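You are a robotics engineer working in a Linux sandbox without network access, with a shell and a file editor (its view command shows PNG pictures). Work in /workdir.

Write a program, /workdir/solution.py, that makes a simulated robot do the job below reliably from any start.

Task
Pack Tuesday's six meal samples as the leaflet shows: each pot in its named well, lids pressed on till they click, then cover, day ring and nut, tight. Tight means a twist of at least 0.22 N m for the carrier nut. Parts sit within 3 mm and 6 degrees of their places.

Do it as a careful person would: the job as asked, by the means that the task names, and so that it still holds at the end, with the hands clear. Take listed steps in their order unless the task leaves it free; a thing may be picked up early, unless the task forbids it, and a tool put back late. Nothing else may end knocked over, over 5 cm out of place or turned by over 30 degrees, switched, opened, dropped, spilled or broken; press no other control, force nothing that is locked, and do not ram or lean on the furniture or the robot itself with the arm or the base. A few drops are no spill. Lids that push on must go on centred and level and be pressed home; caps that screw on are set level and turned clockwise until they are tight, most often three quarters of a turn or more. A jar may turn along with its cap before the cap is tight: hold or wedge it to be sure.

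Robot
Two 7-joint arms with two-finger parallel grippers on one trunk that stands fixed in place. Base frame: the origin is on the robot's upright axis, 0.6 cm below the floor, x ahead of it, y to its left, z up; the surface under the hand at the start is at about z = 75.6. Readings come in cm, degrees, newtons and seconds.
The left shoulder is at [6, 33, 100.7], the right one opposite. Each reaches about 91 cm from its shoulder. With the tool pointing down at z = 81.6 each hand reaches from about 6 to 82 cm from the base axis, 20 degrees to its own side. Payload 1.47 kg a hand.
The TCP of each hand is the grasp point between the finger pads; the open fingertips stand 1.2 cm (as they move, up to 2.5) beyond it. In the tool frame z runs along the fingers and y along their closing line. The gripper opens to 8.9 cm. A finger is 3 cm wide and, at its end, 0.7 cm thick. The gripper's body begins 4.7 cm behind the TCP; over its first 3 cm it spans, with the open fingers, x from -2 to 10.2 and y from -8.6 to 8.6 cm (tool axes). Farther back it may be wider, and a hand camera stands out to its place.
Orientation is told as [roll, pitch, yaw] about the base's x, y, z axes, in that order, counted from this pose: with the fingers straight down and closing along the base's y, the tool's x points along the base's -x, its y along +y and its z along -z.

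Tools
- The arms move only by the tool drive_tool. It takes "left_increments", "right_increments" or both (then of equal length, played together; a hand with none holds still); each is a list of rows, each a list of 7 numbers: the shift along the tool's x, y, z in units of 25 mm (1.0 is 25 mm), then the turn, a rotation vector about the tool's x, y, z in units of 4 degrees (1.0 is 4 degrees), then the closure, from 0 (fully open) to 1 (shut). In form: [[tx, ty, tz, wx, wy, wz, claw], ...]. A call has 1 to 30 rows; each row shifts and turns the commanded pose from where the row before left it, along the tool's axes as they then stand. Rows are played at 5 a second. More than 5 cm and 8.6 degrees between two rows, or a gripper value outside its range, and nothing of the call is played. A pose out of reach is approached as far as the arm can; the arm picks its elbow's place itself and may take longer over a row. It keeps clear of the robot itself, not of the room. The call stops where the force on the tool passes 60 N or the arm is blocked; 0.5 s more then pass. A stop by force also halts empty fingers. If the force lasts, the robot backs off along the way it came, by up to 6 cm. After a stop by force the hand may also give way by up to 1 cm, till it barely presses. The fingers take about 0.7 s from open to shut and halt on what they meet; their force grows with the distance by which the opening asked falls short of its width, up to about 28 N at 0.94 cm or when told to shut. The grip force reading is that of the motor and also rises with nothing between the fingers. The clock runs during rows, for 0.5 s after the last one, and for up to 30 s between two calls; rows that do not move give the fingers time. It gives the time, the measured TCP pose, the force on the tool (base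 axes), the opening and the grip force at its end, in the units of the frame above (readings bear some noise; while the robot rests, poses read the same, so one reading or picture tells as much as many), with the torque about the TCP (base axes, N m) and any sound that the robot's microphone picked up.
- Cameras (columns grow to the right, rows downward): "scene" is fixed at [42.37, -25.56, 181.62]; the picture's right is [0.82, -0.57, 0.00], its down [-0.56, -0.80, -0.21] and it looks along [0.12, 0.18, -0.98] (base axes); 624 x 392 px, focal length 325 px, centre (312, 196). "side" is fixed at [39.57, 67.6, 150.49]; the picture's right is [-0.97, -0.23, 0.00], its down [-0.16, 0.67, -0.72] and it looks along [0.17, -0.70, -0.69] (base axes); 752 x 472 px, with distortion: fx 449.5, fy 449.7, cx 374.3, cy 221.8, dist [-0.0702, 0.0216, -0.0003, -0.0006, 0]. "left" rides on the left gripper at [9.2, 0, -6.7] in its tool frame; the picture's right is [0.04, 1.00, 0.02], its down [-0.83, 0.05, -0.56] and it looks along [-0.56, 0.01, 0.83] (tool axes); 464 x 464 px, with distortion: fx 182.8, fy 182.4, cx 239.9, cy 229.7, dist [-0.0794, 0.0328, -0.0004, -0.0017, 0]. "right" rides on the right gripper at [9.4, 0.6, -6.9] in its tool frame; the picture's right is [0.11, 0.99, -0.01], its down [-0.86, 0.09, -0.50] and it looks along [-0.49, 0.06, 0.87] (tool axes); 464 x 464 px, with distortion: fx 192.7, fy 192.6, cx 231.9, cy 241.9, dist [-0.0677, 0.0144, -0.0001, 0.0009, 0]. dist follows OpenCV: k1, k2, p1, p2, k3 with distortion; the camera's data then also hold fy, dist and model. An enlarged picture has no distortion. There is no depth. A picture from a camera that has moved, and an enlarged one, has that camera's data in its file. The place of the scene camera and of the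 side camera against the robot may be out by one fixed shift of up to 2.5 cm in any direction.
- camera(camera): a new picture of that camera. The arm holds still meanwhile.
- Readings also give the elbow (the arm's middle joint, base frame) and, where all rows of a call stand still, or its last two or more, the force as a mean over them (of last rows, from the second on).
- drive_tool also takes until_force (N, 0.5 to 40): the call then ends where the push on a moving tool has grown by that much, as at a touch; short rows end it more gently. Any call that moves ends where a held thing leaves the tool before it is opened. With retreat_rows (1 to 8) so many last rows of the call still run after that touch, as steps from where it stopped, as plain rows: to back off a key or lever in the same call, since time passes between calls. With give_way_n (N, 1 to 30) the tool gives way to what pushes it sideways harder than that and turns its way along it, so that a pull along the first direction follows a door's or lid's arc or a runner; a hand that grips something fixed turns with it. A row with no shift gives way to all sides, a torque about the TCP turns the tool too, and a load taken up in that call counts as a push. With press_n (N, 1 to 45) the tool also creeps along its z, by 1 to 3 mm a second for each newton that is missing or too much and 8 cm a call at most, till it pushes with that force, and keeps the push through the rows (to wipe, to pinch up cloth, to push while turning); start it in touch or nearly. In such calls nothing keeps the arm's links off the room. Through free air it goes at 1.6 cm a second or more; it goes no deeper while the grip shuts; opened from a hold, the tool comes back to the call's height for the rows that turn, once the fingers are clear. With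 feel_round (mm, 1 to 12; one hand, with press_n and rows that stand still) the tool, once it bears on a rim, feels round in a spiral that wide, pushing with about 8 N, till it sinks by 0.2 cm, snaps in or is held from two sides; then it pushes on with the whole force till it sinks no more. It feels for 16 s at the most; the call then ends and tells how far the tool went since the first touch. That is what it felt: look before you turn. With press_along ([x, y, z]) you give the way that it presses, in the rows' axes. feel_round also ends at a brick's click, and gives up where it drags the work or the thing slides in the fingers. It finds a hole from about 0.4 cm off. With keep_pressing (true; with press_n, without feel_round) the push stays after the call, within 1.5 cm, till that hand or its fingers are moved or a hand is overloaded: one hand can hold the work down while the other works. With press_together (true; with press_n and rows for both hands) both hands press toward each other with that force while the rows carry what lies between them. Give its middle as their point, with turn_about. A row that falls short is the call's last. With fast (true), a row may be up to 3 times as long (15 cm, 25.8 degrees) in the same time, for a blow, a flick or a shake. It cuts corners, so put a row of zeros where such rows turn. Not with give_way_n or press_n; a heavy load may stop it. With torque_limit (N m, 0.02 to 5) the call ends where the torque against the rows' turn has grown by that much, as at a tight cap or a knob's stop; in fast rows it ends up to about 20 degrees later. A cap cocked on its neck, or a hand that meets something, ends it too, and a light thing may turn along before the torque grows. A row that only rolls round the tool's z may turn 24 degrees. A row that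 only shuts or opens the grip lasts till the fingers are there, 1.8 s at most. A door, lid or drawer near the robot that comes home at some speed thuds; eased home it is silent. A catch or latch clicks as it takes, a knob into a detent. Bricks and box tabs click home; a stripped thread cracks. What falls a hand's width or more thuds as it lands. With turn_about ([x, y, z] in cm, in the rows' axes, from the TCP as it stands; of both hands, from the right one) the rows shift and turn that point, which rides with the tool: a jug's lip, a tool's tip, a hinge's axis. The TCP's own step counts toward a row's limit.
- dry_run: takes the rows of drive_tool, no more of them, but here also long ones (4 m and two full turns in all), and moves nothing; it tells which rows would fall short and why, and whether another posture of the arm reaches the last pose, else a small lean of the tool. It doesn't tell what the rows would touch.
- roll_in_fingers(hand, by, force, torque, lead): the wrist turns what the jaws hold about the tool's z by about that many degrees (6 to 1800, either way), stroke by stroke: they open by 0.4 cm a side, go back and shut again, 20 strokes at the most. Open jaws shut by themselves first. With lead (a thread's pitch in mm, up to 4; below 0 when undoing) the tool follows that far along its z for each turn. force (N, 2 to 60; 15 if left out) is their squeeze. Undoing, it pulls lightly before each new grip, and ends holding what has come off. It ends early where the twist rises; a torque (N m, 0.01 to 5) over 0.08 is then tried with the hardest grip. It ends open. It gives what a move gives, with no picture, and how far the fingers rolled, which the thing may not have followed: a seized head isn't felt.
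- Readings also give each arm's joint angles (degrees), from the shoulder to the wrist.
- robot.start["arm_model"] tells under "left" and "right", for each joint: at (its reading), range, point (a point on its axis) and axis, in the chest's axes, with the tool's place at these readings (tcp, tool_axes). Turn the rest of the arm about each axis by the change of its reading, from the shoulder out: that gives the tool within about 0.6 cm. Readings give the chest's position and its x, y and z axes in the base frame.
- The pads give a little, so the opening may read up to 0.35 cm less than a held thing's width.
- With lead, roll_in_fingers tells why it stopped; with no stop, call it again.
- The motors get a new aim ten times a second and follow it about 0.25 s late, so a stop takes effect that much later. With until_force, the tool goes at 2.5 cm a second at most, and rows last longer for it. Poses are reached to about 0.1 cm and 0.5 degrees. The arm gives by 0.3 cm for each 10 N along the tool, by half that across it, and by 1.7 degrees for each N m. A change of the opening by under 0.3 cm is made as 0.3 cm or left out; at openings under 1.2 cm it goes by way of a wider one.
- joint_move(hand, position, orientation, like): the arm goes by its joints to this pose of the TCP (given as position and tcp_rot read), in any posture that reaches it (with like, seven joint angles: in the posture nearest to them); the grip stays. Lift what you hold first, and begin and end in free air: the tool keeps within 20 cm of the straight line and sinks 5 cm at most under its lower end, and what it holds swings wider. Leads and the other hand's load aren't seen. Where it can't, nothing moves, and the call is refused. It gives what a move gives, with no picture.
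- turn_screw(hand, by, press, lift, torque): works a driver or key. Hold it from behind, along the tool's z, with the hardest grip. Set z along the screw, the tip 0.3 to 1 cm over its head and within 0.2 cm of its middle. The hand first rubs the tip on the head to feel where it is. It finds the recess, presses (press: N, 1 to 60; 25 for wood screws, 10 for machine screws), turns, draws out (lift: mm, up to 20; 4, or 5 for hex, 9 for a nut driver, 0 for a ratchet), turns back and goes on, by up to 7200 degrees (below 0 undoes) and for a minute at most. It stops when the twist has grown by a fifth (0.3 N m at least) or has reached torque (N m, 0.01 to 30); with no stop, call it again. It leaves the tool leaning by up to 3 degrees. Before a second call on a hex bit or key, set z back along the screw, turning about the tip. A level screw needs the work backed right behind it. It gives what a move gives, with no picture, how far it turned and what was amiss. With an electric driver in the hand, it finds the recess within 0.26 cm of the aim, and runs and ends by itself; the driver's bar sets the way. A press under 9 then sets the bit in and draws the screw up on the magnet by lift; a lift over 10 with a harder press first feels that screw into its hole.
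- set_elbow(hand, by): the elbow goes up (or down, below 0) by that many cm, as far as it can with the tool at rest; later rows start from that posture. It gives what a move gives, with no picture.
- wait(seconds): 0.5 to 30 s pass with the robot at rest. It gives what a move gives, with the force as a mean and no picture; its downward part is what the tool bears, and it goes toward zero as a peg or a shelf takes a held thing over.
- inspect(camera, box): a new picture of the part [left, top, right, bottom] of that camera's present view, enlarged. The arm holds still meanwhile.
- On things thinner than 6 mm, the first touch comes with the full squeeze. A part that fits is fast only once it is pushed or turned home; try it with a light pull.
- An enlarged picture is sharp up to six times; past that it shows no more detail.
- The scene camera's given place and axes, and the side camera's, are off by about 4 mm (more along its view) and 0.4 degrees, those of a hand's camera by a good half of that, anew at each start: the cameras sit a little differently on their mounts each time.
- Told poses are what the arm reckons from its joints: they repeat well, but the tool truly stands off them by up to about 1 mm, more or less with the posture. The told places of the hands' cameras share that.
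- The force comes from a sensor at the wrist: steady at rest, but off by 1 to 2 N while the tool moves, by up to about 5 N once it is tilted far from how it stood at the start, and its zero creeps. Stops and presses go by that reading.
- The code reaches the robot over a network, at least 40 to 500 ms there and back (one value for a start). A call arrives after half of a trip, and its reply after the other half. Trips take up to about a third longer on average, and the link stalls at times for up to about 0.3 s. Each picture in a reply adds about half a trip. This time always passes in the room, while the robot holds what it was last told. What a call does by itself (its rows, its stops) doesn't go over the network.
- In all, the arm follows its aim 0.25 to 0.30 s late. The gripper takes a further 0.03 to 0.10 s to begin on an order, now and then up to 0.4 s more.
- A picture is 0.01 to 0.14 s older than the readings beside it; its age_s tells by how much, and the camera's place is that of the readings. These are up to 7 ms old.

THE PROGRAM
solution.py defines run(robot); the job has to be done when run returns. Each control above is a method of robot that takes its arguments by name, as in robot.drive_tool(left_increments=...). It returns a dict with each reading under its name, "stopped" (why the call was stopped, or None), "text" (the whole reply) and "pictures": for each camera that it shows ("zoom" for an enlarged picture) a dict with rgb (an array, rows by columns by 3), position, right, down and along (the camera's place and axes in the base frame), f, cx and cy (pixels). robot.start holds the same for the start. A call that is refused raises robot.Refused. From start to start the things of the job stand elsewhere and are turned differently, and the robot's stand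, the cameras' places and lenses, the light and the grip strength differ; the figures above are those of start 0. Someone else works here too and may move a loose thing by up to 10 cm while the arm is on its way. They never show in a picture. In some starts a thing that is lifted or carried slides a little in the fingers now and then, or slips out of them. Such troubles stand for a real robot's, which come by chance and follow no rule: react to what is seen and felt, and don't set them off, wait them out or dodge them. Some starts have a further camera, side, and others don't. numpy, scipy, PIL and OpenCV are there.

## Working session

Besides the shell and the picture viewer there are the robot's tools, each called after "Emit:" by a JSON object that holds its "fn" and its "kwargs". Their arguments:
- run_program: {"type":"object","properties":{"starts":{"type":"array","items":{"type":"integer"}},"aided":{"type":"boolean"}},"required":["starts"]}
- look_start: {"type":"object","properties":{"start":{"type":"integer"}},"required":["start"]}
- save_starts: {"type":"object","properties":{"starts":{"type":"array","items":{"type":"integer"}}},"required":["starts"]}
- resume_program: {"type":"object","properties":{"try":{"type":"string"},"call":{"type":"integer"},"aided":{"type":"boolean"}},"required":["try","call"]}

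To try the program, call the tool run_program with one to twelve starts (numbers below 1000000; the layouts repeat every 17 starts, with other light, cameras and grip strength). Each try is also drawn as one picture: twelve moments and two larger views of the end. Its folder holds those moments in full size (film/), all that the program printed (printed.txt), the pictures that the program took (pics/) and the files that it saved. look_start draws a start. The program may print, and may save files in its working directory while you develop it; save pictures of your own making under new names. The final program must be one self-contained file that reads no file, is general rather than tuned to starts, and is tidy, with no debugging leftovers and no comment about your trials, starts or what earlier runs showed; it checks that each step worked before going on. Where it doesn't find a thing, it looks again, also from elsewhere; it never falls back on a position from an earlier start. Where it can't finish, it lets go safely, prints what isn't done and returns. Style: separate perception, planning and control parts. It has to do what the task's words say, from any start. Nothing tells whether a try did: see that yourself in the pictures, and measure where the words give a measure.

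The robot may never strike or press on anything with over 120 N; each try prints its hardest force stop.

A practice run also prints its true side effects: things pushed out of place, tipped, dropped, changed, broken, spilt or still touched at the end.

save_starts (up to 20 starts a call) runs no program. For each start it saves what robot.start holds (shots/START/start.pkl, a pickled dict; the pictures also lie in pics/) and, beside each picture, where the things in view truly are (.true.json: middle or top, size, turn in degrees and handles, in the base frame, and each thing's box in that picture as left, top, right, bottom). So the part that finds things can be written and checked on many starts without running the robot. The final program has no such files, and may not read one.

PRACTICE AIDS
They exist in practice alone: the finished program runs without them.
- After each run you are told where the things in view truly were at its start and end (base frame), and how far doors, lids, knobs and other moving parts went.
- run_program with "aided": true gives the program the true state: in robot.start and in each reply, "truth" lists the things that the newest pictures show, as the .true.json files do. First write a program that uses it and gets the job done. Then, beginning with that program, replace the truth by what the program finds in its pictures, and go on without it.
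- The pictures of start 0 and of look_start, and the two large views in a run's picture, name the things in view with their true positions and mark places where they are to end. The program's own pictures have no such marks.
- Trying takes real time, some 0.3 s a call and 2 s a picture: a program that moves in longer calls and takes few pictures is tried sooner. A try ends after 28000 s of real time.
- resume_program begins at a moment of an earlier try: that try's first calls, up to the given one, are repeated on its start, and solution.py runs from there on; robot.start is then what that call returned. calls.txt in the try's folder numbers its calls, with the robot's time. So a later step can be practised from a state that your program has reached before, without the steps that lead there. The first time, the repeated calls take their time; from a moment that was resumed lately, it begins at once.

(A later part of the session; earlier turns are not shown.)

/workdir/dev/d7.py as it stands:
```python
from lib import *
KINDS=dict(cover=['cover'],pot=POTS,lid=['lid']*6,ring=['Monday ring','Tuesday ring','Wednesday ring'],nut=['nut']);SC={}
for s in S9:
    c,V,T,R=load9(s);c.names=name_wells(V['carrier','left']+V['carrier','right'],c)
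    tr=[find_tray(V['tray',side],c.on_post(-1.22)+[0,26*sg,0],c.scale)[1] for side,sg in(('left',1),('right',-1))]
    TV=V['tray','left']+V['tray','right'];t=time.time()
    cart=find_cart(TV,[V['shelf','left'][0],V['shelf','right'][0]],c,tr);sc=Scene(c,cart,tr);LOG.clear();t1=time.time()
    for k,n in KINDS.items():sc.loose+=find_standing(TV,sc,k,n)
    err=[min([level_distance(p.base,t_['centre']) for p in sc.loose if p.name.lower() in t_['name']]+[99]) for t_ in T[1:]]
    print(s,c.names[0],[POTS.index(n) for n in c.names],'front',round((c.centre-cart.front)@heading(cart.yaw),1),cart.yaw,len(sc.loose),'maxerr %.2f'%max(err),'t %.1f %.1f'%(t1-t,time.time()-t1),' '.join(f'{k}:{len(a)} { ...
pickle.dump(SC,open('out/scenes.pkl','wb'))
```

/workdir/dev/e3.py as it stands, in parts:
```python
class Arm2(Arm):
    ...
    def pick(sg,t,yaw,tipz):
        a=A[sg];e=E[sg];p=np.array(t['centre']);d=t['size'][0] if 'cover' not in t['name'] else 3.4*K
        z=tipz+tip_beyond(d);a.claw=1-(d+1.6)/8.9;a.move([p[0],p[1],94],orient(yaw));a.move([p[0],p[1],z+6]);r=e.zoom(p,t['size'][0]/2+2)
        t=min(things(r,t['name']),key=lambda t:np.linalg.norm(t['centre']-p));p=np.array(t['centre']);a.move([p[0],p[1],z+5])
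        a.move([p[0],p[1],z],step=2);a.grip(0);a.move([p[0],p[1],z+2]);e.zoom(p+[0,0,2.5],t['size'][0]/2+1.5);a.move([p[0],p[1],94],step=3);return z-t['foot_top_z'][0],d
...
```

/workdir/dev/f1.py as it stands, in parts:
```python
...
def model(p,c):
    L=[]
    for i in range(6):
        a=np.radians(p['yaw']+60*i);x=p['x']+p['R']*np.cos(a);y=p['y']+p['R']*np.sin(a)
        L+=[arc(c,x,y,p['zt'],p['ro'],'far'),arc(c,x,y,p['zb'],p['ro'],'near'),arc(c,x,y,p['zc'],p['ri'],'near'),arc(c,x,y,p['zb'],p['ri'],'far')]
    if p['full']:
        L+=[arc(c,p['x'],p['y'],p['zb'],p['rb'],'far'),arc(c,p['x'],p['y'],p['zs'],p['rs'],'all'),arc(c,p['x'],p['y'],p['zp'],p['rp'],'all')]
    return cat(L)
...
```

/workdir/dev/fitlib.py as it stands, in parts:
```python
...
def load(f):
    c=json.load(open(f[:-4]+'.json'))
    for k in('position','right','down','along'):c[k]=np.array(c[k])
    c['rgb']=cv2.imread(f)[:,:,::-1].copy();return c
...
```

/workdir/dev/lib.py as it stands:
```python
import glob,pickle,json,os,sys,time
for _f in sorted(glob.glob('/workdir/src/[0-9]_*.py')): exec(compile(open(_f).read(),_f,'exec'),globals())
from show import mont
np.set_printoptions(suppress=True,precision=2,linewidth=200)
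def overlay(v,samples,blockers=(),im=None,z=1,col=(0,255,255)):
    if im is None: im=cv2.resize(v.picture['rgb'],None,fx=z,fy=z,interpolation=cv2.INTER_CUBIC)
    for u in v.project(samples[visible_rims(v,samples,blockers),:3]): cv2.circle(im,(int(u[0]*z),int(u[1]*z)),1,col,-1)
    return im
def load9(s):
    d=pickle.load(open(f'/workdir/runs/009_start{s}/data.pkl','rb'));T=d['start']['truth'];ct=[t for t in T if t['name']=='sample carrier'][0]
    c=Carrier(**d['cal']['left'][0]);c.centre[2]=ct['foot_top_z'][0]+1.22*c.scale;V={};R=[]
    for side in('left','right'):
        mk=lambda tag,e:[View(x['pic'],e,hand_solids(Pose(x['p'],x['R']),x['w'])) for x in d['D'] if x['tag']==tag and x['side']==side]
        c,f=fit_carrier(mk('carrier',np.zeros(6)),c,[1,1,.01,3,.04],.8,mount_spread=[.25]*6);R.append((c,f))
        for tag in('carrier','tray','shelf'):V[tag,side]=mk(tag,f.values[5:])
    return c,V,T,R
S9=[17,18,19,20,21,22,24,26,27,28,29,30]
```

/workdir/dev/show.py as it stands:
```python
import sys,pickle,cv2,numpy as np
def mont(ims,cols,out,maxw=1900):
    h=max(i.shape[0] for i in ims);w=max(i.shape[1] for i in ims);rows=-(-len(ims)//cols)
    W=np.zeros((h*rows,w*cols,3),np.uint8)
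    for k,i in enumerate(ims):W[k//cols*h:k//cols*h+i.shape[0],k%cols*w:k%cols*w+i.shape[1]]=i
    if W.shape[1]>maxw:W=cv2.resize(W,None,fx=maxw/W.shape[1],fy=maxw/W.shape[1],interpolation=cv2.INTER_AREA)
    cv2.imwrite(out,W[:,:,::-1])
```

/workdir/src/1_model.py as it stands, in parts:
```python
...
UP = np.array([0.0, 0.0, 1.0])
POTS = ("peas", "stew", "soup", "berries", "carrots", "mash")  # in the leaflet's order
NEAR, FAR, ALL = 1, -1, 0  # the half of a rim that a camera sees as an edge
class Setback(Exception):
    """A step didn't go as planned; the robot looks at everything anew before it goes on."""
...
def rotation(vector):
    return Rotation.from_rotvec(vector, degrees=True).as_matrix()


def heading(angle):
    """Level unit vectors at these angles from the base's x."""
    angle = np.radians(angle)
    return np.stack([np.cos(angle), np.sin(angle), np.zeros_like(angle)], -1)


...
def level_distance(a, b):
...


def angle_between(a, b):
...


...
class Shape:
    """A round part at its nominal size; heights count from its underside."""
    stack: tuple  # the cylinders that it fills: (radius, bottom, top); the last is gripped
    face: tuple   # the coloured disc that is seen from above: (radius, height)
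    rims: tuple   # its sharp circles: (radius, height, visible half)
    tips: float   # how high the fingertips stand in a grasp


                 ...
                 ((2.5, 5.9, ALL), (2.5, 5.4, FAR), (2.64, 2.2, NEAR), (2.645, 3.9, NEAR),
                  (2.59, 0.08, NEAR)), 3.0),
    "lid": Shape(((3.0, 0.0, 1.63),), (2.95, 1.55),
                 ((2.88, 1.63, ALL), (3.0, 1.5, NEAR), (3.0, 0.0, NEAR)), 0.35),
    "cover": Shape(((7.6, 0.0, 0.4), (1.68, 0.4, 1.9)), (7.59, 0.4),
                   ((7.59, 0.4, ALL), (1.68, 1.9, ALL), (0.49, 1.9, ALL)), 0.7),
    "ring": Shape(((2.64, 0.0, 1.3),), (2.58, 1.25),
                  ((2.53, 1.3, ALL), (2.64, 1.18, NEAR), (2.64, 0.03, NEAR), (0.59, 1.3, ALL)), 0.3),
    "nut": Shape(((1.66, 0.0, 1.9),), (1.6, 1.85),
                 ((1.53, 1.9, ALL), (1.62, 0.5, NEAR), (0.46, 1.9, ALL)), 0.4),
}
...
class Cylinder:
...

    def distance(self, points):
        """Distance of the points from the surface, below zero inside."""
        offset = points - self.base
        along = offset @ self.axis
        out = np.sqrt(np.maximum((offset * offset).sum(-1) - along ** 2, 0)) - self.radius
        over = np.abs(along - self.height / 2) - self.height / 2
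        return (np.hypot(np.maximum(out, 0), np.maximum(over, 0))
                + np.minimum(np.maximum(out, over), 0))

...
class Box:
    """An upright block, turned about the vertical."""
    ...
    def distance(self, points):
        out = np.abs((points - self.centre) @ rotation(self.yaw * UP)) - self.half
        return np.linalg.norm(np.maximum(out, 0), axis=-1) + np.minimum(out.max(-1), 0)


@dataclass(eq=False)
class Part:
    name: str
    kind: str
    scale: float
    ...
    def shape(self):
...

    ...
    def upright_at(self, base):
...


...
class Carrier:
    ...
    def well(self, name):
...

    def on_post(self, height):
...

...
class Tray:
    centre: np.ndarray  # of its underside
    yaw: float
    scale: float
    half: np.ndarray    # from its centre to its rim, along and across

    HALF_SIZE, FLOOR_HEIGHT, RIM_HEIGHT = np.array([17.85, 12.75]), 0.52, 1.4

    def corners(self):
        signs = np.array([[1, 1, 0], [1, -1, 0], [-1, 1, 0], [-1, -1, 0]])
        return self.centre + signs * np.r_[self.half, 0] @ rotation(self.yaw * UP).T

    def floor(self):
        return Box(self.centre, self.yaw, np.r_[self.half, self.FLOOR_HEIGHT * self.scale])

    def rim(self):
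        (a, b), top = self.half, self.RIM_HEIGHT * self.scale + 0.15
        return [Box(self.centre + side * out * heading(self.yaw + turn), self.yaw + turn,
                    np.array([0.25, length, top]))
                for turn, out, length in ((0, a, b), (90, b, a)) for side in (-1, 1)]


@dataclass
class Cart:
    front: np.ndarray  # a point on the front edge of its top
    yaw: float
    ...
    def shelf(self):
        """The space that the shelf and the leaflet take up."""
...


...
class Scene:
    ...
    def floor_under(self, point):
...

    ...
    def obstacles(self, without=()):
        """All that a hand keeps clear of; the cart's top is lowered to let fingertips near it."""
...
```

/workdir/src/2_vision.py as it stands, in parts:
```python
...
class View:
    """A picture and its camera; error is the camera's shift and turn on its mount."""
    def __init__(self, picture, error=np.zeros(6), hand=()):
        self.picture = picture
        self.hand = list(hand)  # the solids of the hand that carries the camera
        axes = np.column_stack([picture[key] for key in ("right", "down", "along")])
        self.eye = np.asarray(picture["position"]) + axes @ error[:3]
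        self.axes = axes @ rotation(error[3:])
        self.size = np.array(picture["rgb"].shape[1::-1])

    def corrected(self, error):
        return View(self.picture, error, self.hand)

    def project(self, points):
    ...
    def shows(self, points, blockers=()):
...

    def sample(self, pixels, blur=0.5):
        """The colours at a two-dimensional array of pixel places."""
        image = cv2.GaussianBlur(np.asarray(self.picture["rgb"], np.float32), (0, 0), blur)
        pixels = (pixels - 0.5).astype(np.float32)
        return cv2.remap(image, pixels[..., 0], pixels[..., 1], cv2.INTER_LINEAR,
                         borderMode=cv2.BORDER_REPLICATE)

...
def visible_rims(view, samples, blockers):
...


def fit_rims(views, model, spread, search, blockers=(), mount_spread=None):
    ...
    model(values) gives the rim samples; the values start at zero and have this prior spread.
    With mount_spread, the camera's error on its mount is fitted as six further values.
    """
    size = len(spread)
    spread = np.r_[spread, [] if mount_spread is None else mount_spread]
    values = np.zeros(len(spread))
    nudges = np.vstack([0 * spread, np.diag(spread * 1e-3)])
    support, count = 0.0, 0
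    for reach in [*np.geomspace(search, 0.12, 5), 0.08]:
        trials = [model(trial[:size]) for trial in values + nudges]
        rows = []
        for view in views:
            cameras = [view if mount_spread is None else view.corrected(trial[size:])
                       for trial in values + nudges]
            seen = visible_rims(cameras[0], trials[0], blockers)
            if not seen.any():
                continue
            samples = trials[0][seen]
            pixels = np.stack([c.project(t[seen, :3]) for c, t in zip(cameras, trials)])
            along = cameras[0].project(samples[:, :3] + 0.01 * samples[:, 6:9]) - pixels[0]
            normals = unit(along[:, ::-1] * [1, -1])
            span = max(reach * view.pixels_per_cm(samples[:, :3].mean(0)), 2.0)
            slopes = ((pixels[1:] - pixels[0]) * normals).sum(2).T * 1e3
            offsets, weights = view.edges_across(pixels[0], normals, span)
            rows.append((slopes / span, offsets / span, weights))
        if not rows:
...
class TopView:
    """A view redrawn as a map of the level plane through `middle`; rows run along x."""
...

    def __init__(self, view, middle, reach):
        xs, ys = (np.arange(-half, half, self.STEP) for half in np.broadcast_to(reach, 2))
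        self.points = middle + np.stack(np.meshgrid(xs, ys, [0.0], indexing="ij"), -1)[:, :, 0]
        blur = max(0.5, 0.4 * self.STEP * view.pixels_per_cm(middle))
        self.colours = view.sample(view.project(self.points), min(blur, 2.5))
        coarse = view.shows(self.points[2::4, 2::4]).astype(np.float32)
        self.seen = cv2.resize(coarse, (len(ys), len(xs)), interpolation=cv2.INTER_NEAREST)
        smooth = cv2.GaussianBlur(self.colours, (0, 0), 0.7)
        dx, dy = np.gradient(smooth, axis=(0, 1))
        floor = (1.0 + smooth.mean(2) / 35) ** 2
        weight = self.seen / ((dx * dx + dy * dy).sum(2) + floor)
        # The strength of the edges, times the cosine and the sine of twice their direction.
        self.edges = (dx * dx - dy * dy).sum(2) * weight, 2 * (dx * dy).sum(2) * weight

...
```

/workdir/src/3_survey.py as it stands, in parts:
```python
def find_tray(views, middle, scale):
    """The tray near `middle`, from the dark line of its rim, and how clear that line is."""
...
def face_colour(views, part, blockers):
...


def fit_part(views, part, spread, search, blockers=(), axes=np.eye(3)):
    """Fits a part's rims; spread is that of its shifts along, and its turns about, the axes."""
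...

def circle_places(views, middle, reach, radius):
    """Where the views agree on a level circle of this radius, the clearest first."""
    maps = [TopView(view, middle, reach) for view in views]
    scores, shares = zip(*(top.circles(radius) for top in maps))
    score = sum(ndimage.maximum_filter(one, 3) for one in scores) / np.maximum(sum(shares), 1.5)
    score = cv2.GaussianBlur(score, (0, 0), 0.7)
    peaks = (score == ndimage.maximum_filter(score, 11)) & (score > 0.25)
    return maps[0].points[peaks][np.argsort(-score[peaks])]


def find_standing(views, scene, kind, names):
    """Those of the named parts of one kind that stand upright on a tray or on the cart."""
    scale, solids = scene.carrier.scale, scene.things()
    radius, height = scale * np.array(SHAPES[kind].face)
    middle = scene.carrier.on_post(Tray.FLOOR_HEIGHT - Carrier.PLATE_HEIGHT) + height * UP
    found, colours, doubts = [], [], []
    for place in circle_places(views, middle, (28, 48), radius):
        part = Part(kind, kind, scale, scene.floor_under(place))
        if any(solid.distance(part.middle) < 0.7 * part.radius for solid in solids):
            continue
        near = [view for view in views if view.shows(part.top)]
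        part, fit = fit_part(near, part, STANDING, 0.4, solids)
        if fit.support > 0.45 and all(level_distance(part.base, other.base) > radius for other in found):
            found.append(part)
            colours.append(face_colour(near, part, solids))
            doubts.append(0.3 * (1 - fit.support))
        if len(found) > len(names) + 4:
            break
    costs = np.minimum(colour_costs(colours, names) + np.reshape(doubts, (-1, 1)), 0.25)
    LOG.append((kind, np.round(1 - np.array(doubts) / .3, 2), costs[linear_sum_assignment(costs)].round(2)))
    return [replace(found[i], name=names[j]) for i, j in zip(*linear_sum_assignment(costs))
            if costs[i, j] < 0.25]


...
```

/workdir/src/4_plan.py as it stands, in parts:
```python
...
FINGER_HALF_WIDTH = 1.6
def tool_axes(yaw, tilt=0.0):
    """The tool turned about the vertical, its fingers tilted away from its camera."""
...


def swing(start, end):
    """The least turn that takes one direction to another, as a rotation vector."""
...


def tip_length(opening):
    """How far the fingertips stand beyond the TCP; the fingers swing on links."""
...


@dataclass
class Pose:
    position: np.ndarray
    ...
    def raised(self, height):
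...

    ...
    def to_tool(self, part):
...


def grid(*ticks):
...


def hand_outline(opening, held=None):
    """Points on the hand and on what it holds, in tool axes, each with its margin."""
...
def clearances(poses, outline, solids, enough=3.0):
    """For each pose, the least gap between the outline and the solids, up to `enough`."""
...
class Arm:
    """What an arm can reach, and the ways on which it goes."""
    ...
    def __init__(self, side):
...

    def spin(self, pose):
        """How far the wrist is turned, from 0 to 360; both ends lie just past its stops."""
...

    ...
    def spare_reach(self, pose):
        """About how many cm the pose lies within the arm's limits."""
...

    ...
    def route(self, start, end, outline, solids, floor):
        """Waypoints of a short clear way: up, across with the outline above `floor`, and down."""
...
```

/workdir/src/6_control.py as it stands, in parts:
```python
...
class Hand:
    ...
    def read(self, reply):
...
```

```bash
cd /workdir; cat > dev/d8.py <<'E'
from lib import *
d=pickle.load(open('runs/008_start6/data.pkl','rb'));D=d['D'];k=1.018
E=np.array([-.26,.05,.21,.07,-.02,-.23]);z0=76.27-1.22*k
sc,tr=find_tray([View(D[19]['pic'],E)],np.array([54,-25,z0]),k);print(sc,tr)
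ims=[]
for turn,out in((180,0),(270,1)):
  n=heading(tr.yaw+turn);t=np.cross(UP,n);P=tr.centre+n*tr.half[out];P=P+t*((np.array([42,-30,0])-P)@t)
  u,z=np.meshgrid(np.arange(-1.5,1.5,.01),np.arange(2.5,-.5,-.01));L=[]
  for i in(26,27,28):
    v=View(D[i]['pic'],E);im=np.mean([v.sample(v.project(P+u[...,None]*n+z[...,None]*UP+t*s)).mean(2) for s in(-.3,0,.3)],0);L.append(np.clip(im/np.median(im)*110,0,255))
  for im in [np.stack([l]*3,-1) for l in L]+[np.stack(L,-1)]:
    im=im.astype(np.uint8);im[::50,::4]=255;im[::4,::50]=255;ims.append(im)
mont(ims,4,'out/m1.png')
E
python dev/d8.py; grep -h -B1 'grip' runs/006_start0/printed.txt | grep 'move.* 7[89]\.' | cut -c1-120 | head -12
```

```text
0.5007797 Tray(centre=array([ 55.87, -24.27,  75.03]), yaw=np.float64(-5.25), scale=1.018, half=array([18.2, 12.9]))
move[52.7  16.2  78.56] left t 150.1 [52.77 16.14 78.53] [-0.1, 0.0, 45.2] F [-0.2 -0.1  0.1] T [0.02, -0.02, 0.01] w 7.
move[51.9  33.   78.56] left t 180.8 [51.9  33.09 78.75] [-0.1, 0.1, 45.4] F [-3.1  0.4  5.7] T [0.18, 0.18, 0.06] w 7.4
move[54.1  24.   78.56] left t 215.1 [54.15 24.02 78.55] [0.1, 0.1, 45.3] F [-0.2  0.1  0.2] T [-0.01, -0.03, 0.01] w 7.
move[ 47.2  -37.1   78.56] right t 248.0 [ 47.25 -37.11  78.78] [0.0, -0.1, -45.1] F [-0.6 -0.2  5.6] T [-0.12, 0.22, -0
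move[69.02 -0.44 83.58] right t 261.5 [69.17 -0.39 86.55] [0.2, 0.0, -88.5] F [-0.2 -0.2  0.5] T [-0.01, 0.0, 0.0] w 6.0
move[ 48.4  -20.2   78.56] right t 282.9 [ 48.36 -20.2   78.73] [-0.3, 0.1, -45.3] F [-2.9  1.1  5.9] T [-0.15, 0.29, -0
move[ 48.8  -29.7   78.56] right t 314.2 [ 48.66 -29.77  78.41] [0.3, 0.1, -45.2] F [0.5 0.  0.3] T [-0.01, 0.06, 0.0] w
```

View /workdir/out/m1.png

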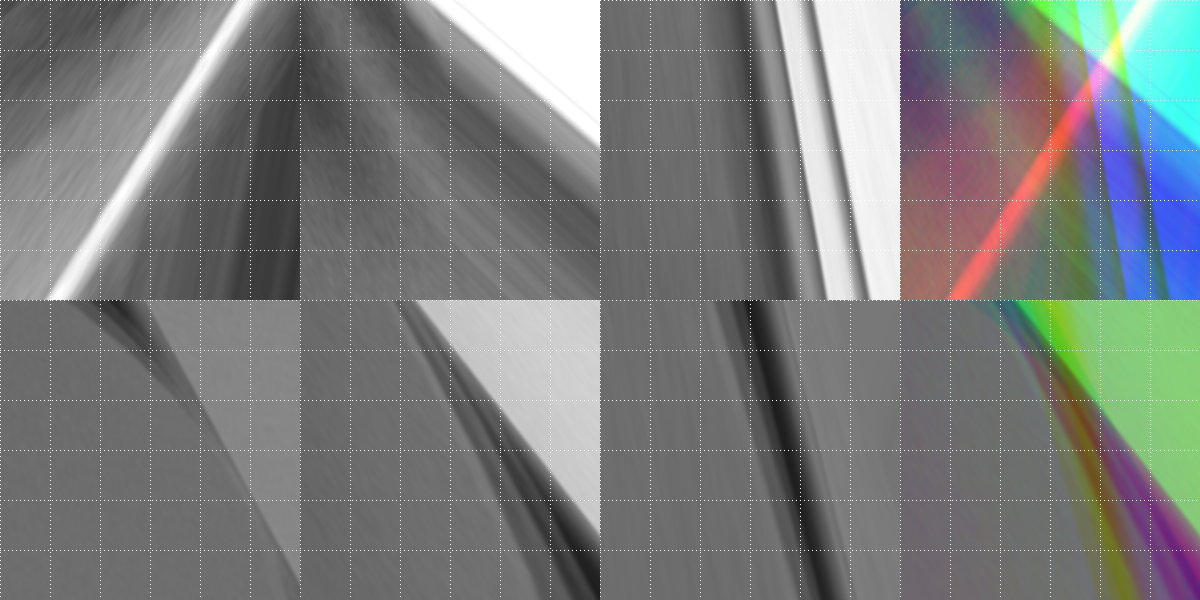

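```bash
cd /workdir; cat > dev/ed.py <<'E'
def sub(f,a,b,n=1):
    import glob
    f=glob.glob(f'/workdir/src/{f}_*.py')[0] if isinstance(f,int) else f
    s=open(f).read();assert s.count(a)>=1,('missing',a[:70]);assert n!=1 or s.count(a)==1,('many',a[:70]);open(f,'w').write(s.replace(a,b))
def between(f,a,b,new):
    import glob
    f=glob.glob(f'/workdir/src/{f}_*.py')[0] if isinstance(f,int) else f
    s=open(f).read();assert s.count(a)==1,(s.count(a),a);i=s.index(a);j=s.index(b,i+1) if b else len(s);open(f,'w').write(s[:i]+new+s[j:])
E
cd dev; python - <<'E'
from ed import *
between(1,'    def rim(self):','@dataclass\nclass Cart','''    def rim(self):
        """Its sloping walls, each as two steps."""
        (a, b), top = self.half, self.RIM_HEIGHT * self.scale
        return [Box(self.centre + side * (out + 0.6 - thick) * heading(self.yaw + turn), self.yaw + turn,
                    np.array([thick, length + 0.5, height]))
                for turn, out, length in ((0, a, b), (90, b, a)) for side in (-1, 1)
                for thick, height in ((0.4, 0.67 * top), (0.27, top))]


''')
sub(1,'0.52, 1.4','0.52, 1.5')
sub(1,'(2.59, 0.08, NEAR)), 3.0)','(2.59, 0.08, NEAR)), (3.0, 4.3))')
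sub(1,'(3.0, 0.0, NEAR)), 0.35)','(3.0, 0.0, NEAR)), (0.35, 0.7, 1.12))')
sub(1,'(0.49, 1.9, ALL)), 0.7)','(0.49, 1.9, ALL)), (0.7,))')
sub(1,'(0.59, 1.3, ALL)), 0.3)','(0.59, 1.3, ALL)), (0.3, 0.65))')
sub(1,'(0.46, 1.9, ALL)), 0.4)','(0.46, 1.9, ALL)), (0.4, 1.15))')
sub(1,'    tips: float   # how high the fingertips stand in a grasp','    tips: tuple   # how high the fingertips may stand in a grasp, the surest first')
sub(1,'''        return np.linalg.norm(np.maximum(out, 0), axis=-1) + np.minimum(out.max(-1), 0)
''','''        return np.linalg.norm(np.maximum(out, 0), axis=-1) + np.minimum(out.max(-1), 0)

    def hides(self, points, eye):
        start, ray = (points - self.centre) @ self.axes, (eye - points) @ self.axes + 1e-9
        ends = np.sort(np.stack([-self.half - start, self.half - start]) / ray, 0)
        return ends[0].max(-1).clip(0, 1) < ends[1].min(-1).clip(0, 1)
''')
sub(1,'''    def distance(self, points):
        out = np.abs((points - self.centre) @ rotation(self.yaw * UP))''','''    def __post_init__(self):
        self.axes = rotation(self.yaw * UP)

    def distance(self, points):
        out = np.abs((points - self.centre) @ self.axes)''')
sub(2,'''        image = cv2.GaussianBlur(np.asarray(self.picture["rgb"], np.float32), (0, 0), blur)
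        pixels = (pixels - 0.5).astype(np.float32)
        return cv2.remap(image,''','''        if blur not in self.blurred:
            self.blurred[blur] = cv2.GaussianBlur(np.asarray(self.picture["rgb"], np.float32), (0, 0), blur)
        pixels = (pixels - 0.5).astype(np.float32)
        return cv2.remap(self.blurred[blur],''')
sub(2,'''shape[1::-1])
''','''shape[1::-1])
        self.blurred = {}
''')
between(3,'    found, colours, doubts = [], [], []','    costs = np.minimum(colour','''    guesses = (Part(kind, kind, scale, scene.floor_under(place))
               for place in circle_places(views, middle, (28, 48), radius, [scene.cart.shelf()]))
    free = (part for part in guesses if all(solid.distance(part.middle) > 0.7 * radius for solid in solids))
    found, colours, doubts, blockers = [], [], [], [scene.cart.shelf(), *solids]
    for part in itertools.islice(free, len(names) + 9):
        near = [view for view in views if view.shows(part.top)]
        part, fit = fit_part(near, part, STANDING, 0.4, blockers)
        if fit.support > 0.45 and all(level_distance(part.base, other.base) > radius for other in found):
            found.append(part)
            colours.append(face_colour(near, part, blockers))
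            doubts.append(0.3 * (1 - fit.support))
''')
sub(3,'def circle_places(views, middle, reach, radius):','def circle_places(views, middle, reach, radius, blockers=()):')
sub(3,'TopView(view, middle, reach) for view','TopView(view, middle, reach, blockers) for view')
sub(2,'def __init__(self, view, middle, reach):','def __init__(self, view, middle, reach, blockers=()):')
sub(2,'view.shows(self.points[2::4, 2::4])','view.shows(self.points[2::4, 2::4], blockers)')
sub(2,'''    for reach in [*np.geomspace(search, 0.12, 5), 0.08]:
        trials = [model(trial[:size]) for trial in values + nudges]
        rows = []
        for view in views:
            cameras = [view if mount_spread is None else view.corrected(trial[size:])
                       for trial in values + nudges]
            seen = visible_rims(cameras[0], trials[0], blockers)
            if not seen.any():
                continue
''','''    for stage, reach in enumerate([*np.geomspace(search, 0.12, 5), 0.08]):
        trials = [model(trial[:size]) for trial in values + nudges]
        if stage % 3 == 0:
            visible = [visible_rims(view, trials[0], blockers) for view in views]
        rows = []
        for view, seen in zip(views, visible):
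            if not seen.any():
                continue
            cameras = [view if mount_spread is None else view.corrected(trial[size:])
                       for trial in values + nudges]
''')
E
cd ..; cat >> src/4_plan.py <<'E'
FINGER_GAP = 0.4  # on each side of a part, when the fingers come down round it or let it go
LEAST_GAP = 0.1


@dataclass
class Transfer:
    """One hand's carrying of a part to a goal."""
    cost: float
    arm: Arm
    part: Part
    goal: Part
    pick: Pose
    place: Pose


def grasp_pose(part, yaw, tilt, tips):
    """A grasp across the part's axis, with the fingers' lowest corner `tips` above its underside."""
    edge = 0.8 * np.clip(tilt / 20, -1, 1)  # where the part's axis crosses the fingers' ends
    height = tips * part.scale + (FINGER_HALF_WIDTH - abs(edge)) * abs(np.sin(np.radians(tilt)))
    axes = rotation(swing(UP, part.axis)) @ tool_axes(yaw, tilt)
    return Pose(part.base + height * part.axis - axes @ [edge, 0, tip_length(part.grip_width)], axes)


def best_pose(arm, poses, outline, solids, rise):
    """The pose with most room and reach, also on the way down to it from `rise` above, and its cost."""
    spare = np.array([min(arm.spare_reach(pose), arm.spare_reach(pose.raised(rise))) for pose in poses])
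    poses, spare = [pose for pose, left in zip(poses, spare) if left > 0], spare[spare > 0]
    if not poses:
        return np.inf, None
    gaps = np.min([clearances([pose.raised(height) for pose in poses], outline, solids, 1.2)
                   for height in (0, rise)], 0)
    costs = (2 * (1.2 - gaps) ** 2 + 0.1 * np.maximum(4 - spare, 0)
             + np.abs([arm.spin(pose) - 70 for pose in poses]) / 250)
    costs[gaps < LEAST_GAP] = np.inf
    return costs.min(), poses[costs.argmin()]


def plan_direct(scene, arms, part, goal, rise):
    """The best way for one hand to carry the part to its goal, or None."""
    outline, solids = hand_outline(part.grip_width + 2 * FINGER_GAP), scene.obstacles([part])
    options = [(abs(tilt) / 25 + 0.8 * rank ** 2, tilt, tips)
               for tilt in (0, 10, -10, 20, -20, 28, -28) for rank, tips in enumerate(part.shape.tips)
               if tips + abs(tilt) / 75 < part.height / part.scale - 0.5]
    best = None
    for (cost, tilt, tips), arm in itertools.product(sorted(options), arms):
        ends = []
        for place, height in ((goal, rise), (part, hover_height(part))):
            if cost < (best.cost if best else np.inf):
                poses = [grasp_pose(place, yaw, tilt, tips) for yaw in np.arange(0, 360, 6.0)]
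                extra, pose = best_pose(arm, poses, outline, solids, height)
                cost += extra
                ends.append(pose)
        if cost < (best.cost if best else np.inf):
            best = Transfer(cost, arm, part, goal, pick=ends[1], place=ends[0])
    return best


def hover_height(part):
    """How far above its grasp a hand stops to look at a part."""
    return part.height - part.shape.tips[0] * part.scale + 2.0


def free_places(scene, arms, part):
    """Level places where the part can stand clear of all else, those that both hands reach first."""
    cart, solids = scene.cart, scene.obstacles([part])[1:]
    offsets = grid(np.arange(part.radius + 2, 30, 1.5), np.arange(-36, 37, 1.5), [0.0])
    places = cart.front + offsets @ rotation(cart.yaw * UP).T
    room = np.min([solid.distance(places + UP) for solid in solids], 0) - part.radius
    stretch = np.max([level_distance(places, arm.shoulder) for arm in arms], 0)
    costs = np.maximum(stretch, 62) - 3 * np.minimum(room, 3) + 0.1 * level_distance(places, part.base)
    chosen = []
    for index in np.argsort(costs):
        if room[index] > 1.0 and all(level_distance(places[index], other) > 3 for other in chosen):
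            chosen.append(places[index])
            yield part.upright_at(scene.floor_under(places[index]))


def plan_transfer(scene, arms, parts, goal, rise):
    """The next carry towards the goal: straight there, or to where the other hand can take over."""
    for part in parts:
        if direct := plan_direct(scene, arms, part, goal, rise):
            return direct
    for part in parts:
        for stop in itertools.islice(free_places(scene, arms, part), 12):
            later = replace(scene, loose=[other for other in scene.loose if other is not part])
            if plan_direct(later, arms, stop, goal, rise):
                if first := plan_direct(scene, arms, part, stop, hover_height(part)):
                    return first
    raise Setback(f"no hand can bring the {goal.name} to its place")


E
python dev/d7.py | cut -c1-90
cat > dev/p1.py <<'E'
from lib import *
SC=pickle.load(open('out/scenes.pkl','rb'));arms=[Arm('left'),Arm('right')]
for s,sc in SC.items():
    c=sc.carrier;k=c.scale;o=[];t=time.time()
    steps=[(n,n,c.well(n),4) for n in POTS]+[('lid '+n,'lid',c.well(n)+UP*4.9*k,3) for n in POTS]+[('cover','cover',c.on_post(6.47),6.5),('ring','Tuesday ring',c.on_post(8.37),4.5),('nut','nut',c.on_post(10.3),3)]
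    for key,n,P,rise in steps:
        for _ in range(3):
            parts=sorted([p for p in sc.loose if p.name==n],key=lambda p:level_distance(p.base,P));g=parts[0].upright_at(P)
            try:
                tr=plan_transfer(sc,arms,parts,g,rise);ol=hand_outline(tr.part.grip_width+.8);so=sc.obstacles([tr.part]);gp=clearances([tr.pick,tr.place],ol,so)
                tips=((ol[:,:3]@tr.pick.axes.T+tr.pick.position)[:,2].min()-tr.part.base[2])
                o.append(f"{n[:3]}:{tr.arm.side[0]}{angle_between(tr.pick.axes[:,2],-UP):.0f}{'' if tr.goal is g else 'H'}"+(f'({gp[0]:.1f},{gp[1]:.1f})' if gp.min()<.4 else '')+(f'^{tips:.1f}' if n=='lid' and tips>.8 else ''))
                tr.arm.route(tr.pick.raised(hover_height(tr.part)),tr.place.raised(rise),hand_outline(tr.part.grip_width,tr.pick.to_tool(tr.part)),so,c.table+8)
            except Setback as e:o.append('FAIL '+str(e));sc.loose.remove(parts[0]);sc.packed[key]=g;break
            sc.loose.remove(tr.part)
            if tr.goal is g:sc.packed[key]=g;break
            sc.loose.append(tr.goal)
    print(s,round(time.time()-t),*o)
E
python dev/p1.py
```

```text
17 stew [1, 2, 3, 4, 5, 0] front 17.3 -2.0 17 maxerr 0.17 t 0.3 2.3 cover:1 [0.99] 0.00 po
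18 stew [1, 2, 3, 4, 5, 0] front 23.4 5.5 17 maxerr 0.26 t 0.3 2.3 cover:1 [0.99] 0.01 pot
19 stew [1, 2, 3, 4, 5, 0] front 14.6 0.0 17 maxerr 0.13 t 0.3 2.3 cover:1 [0.99] 0.01 pot
20 stew [1, 2, 3, 4, 5, 0] front 16.8 -3.0 17 maxerr 0.12 t 0.3 2.4 cover:1 [0.99] 0.00 po
21 stew [1, 2, 3, 4, 5, 0] front 17.0 -4.0 17 maxerr 0.30 t 0.3 2.3 cover:1 [0.98] 0.01 po
22 stew [1, 2, 3, 4, 5, 0] front 15.9 3.0 17 maxerr 0.41 t 0.3 2.3 cover:1 [0.95] 0.02 pot
24 stew [1, 2, 3, 4, 5, 0] front 18.0 3.5 17 maxerr 0.34 t 0.3 2.3 cover:1 [0.93] 0.02 pot
26 stew [1, 2, 3, 4, 5, 0] front 18.5 -2.0 17 maxerr 0.13 t 0.3 2.3 cover:1 [0.99] 0.01 po
27 stew [1, 2, 3, 4, 5, 0] front 18.6 2.0 17 maxerr 0.23 t 0.3 2.2 cover:1 [1.] 0.01 pot:8Traceback (most recent call last):
  File "/workdir/dev/d7.py", line 10, in <module>
    print(s,c.names[0],[POTS.index(n) for n in c.names],'front',round((c.centre-cart.front)@heading(cart.yaw),1),cart.yaw,len(sc.loose),'maxerr %.2f'%max(err),'t %.1f %.1f'%(t1-t,time.time()-t1),' '.join(f'{k}:{len(a)} {np.sort(a)[::-1][len(b)-1:]} {b.max():.2f}' for k,a,b in LOG));SC[s]=sc
                                                                                                                                                                                                   ~~~~~~~~^^^^^^^^^^^^^^^^^^^^^^^^^^^^^^^^^^^^^^^^^^^^^^^^^^^^^^^^^^^^^^^^^^^^^^^^^^^^^^
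  File "/workdir/dev/d7.py", line 10, in <genexpr>
    print(s,c.names[0],[POTS.index(n) for n in c.names],'front',round((c.centre-cart.front)@heading(cart.yaw),1),cart.yaw,len(sc.loose),'maxerr %.2f'%max(err),'t %.1f %.1f'%(t1-t,time.time()-t1),' '.join(f'{k}:{len(a)} {np.sort(a)[::-1][len(b)-1:]} {b.max():.2f}' for k,a,b in LOG));SC[s]=sc
                                                                                                                                                                                                                                                          ~~~~~^^
    return umr_maximum(a, axis, None, out, keepdims, initial, where)
ValueError: zero-size array to reduction operation maximum which has no identity
Traceback (most recent call last):
  File "/workdir/dev/p1.py", line 2, in <module>
    SC=pickle.load(open('out/scenes.pkl','rb'));arms=[Arm('left'),Arm('right')]
                   ~~~~^^^^^^^^^^^^^^^^^^^^^^^
FileNotFoundError: [Errno 2] No such file or directory: 'out/scenes.pkl'
```

```bash
cd /workdir; sed -i "s/find_standing(TV,sc,k,n)/find_standing(TV+[V['shelf','left'][0],V['shelf','right'][0]],sc,k,n)/; s/{b.max():.2f}/{b.max(initial=0):.2f}/" dev/d7.py; python dev/d7.py | cut -c27-200 | tail -4; python dev/p1.py
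```

```text
 front 18.6 2.0 17 maxerr 0.23 t 0.3 3.1 cover:1 [0.99] 0.01 pot:8 [0.86 0.51 0.46] 0.08 lid:10 [0.87 0.61 0.53 0.51 0.46] 0.04 ring:3 [0.91] 0.05 nut:1 [0.98] 0.02
 front 17.7 -1.0 17 maxerr 0.13 t 0.3 3.1 cover:1 [0.98] 0.02 pot:7 [0.69 0.51] 0.09 lid:7 [0.84 0.48] 0.05 ring:3 [0.77] 0.13 nut:1 [0.87] 0.05
 front 17.0 2.5 17 maxerr 0.22 t 0.3 2.9 cover:1 [0.96] 0.01 pot:7 [0.75 0.48] 0.08 lid:8 [0.78 0.55 0.46] 0.07 ring:3 [0.79] 0.08 nut:1 [0.97] 0.02
 front 15.3 -2.5 17 maxerr 0.21 t 0.3 3.0 cover:1 [0.98] 0.01 pot:6 [0.76] 0.09 lid:8 [0.9  0.54 0.46] 0.03 ring:3 [0.84] 0.07 nut:1 [0.97] 0.02
17 13 pea:l20 ste:l10 sou:r0 ber:r0 car:l0 mas:r10 lid:r0 lid:l10 lid:l0 lid:l28(0.3,0.8) lid:r10 lid:r28(0.2,0.8) cov:l10 Tue:r0 nut:r28
18 13 pea:l10 ste:l28 sou:l0 ber:l0 car:l0 mas:l0 lid:l28 lid:l28 lid:l28(0.3,0.7) lid:l10 lid:l28 lid:l0 cov:l0 Tue:l0 nut:l20
19 11 pea:r0 ste:l0 sou:l0 ber:l0 car:l0 mas:r0 lid:l0 lid:l20(0.3,0.7) lid:l28 lid:l10 lid:r0 lid:r0 cov:l0 Tue:r0 nut:l10
20 11 pea:r0 ste:l0 sou:l0 ber:l0 car:l0 mas:r0 lid:l0 lid:l10(0.2,0.8)^0.9 lid:l0 lid:l0 lid:r0 lid:r28^0.9 cov:l0 Tue:r0 nut:r28
21 10 pea:l10 ste:r28 sou:r20 ber:l0 car:r0 mas:l10 lid:r28(0.3,0.8)^0.9 lid:l0 lid:l10 lid:l0 lid:r0 lid:l0 cov:l10 Tue:r10 nut:r20
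22 13 pea:l0 ste:l0 sou:r0 ber:r0 car:l0 mas:r0 lid:l20(0.4,0.8) lid:l10(0.2,0.8)^0.9 lid:r0 lid:l0 lid:r0 lid:r0 cov:l0 Tue:r0 nut:l28
24 11 pea:l0 ste:l0 sou:l0 ber:l0 car:r0 mas:r10 lid:r28 lid:l0 lid:l0 lid:l0 lid:r28 lid:l28 cov:l0 Tue:r20 nut:r28
26 8 pea:l10 ste:l0 sou:l0 ber:r10 car:r0 mas:l0 lid:l10 lid:l0 lid:l0 lid:l0 lid:r0 lid:l0 cov:l0 Tue:r20 nut:r28
27 13 pea:r0 ste:l0 sou:l0 ber:r0 car:l0 mas:l0 lid:l0 lid:l0(0.4,0.7) lid:l10 lid:l28 lid:l0 lid:r28 cov:l0 Tue:r0 nut:r10
28 11 pea:l0 ste:l0 sou:l20 ber:l0 car:l0 mas:r0 lid:r28 lid:l0 lid:l0 lid:l10 lid:r0 lid:l28^0.9 cov:l0 Tue:r10 nut:r28
29 12 pea:l0 ste:l10 sou:l0 ber:l0 car:l0 mas:l0 lid:l0 lid:l28 lid:l28 lid:l0 lid:l10 lid:r28(0.3,0.7) cov:l0 Tue:l10 nut:r20
30 12 pea:r0 ste:r0 sou:r0 ber:l0 car:l0 mas:l0 lid:r20(0.3,0.7) lid:l28 lid:r0 lid:l10 lid:r0 lid:l10 cov:l0 Tue:r0 nut:r0
```

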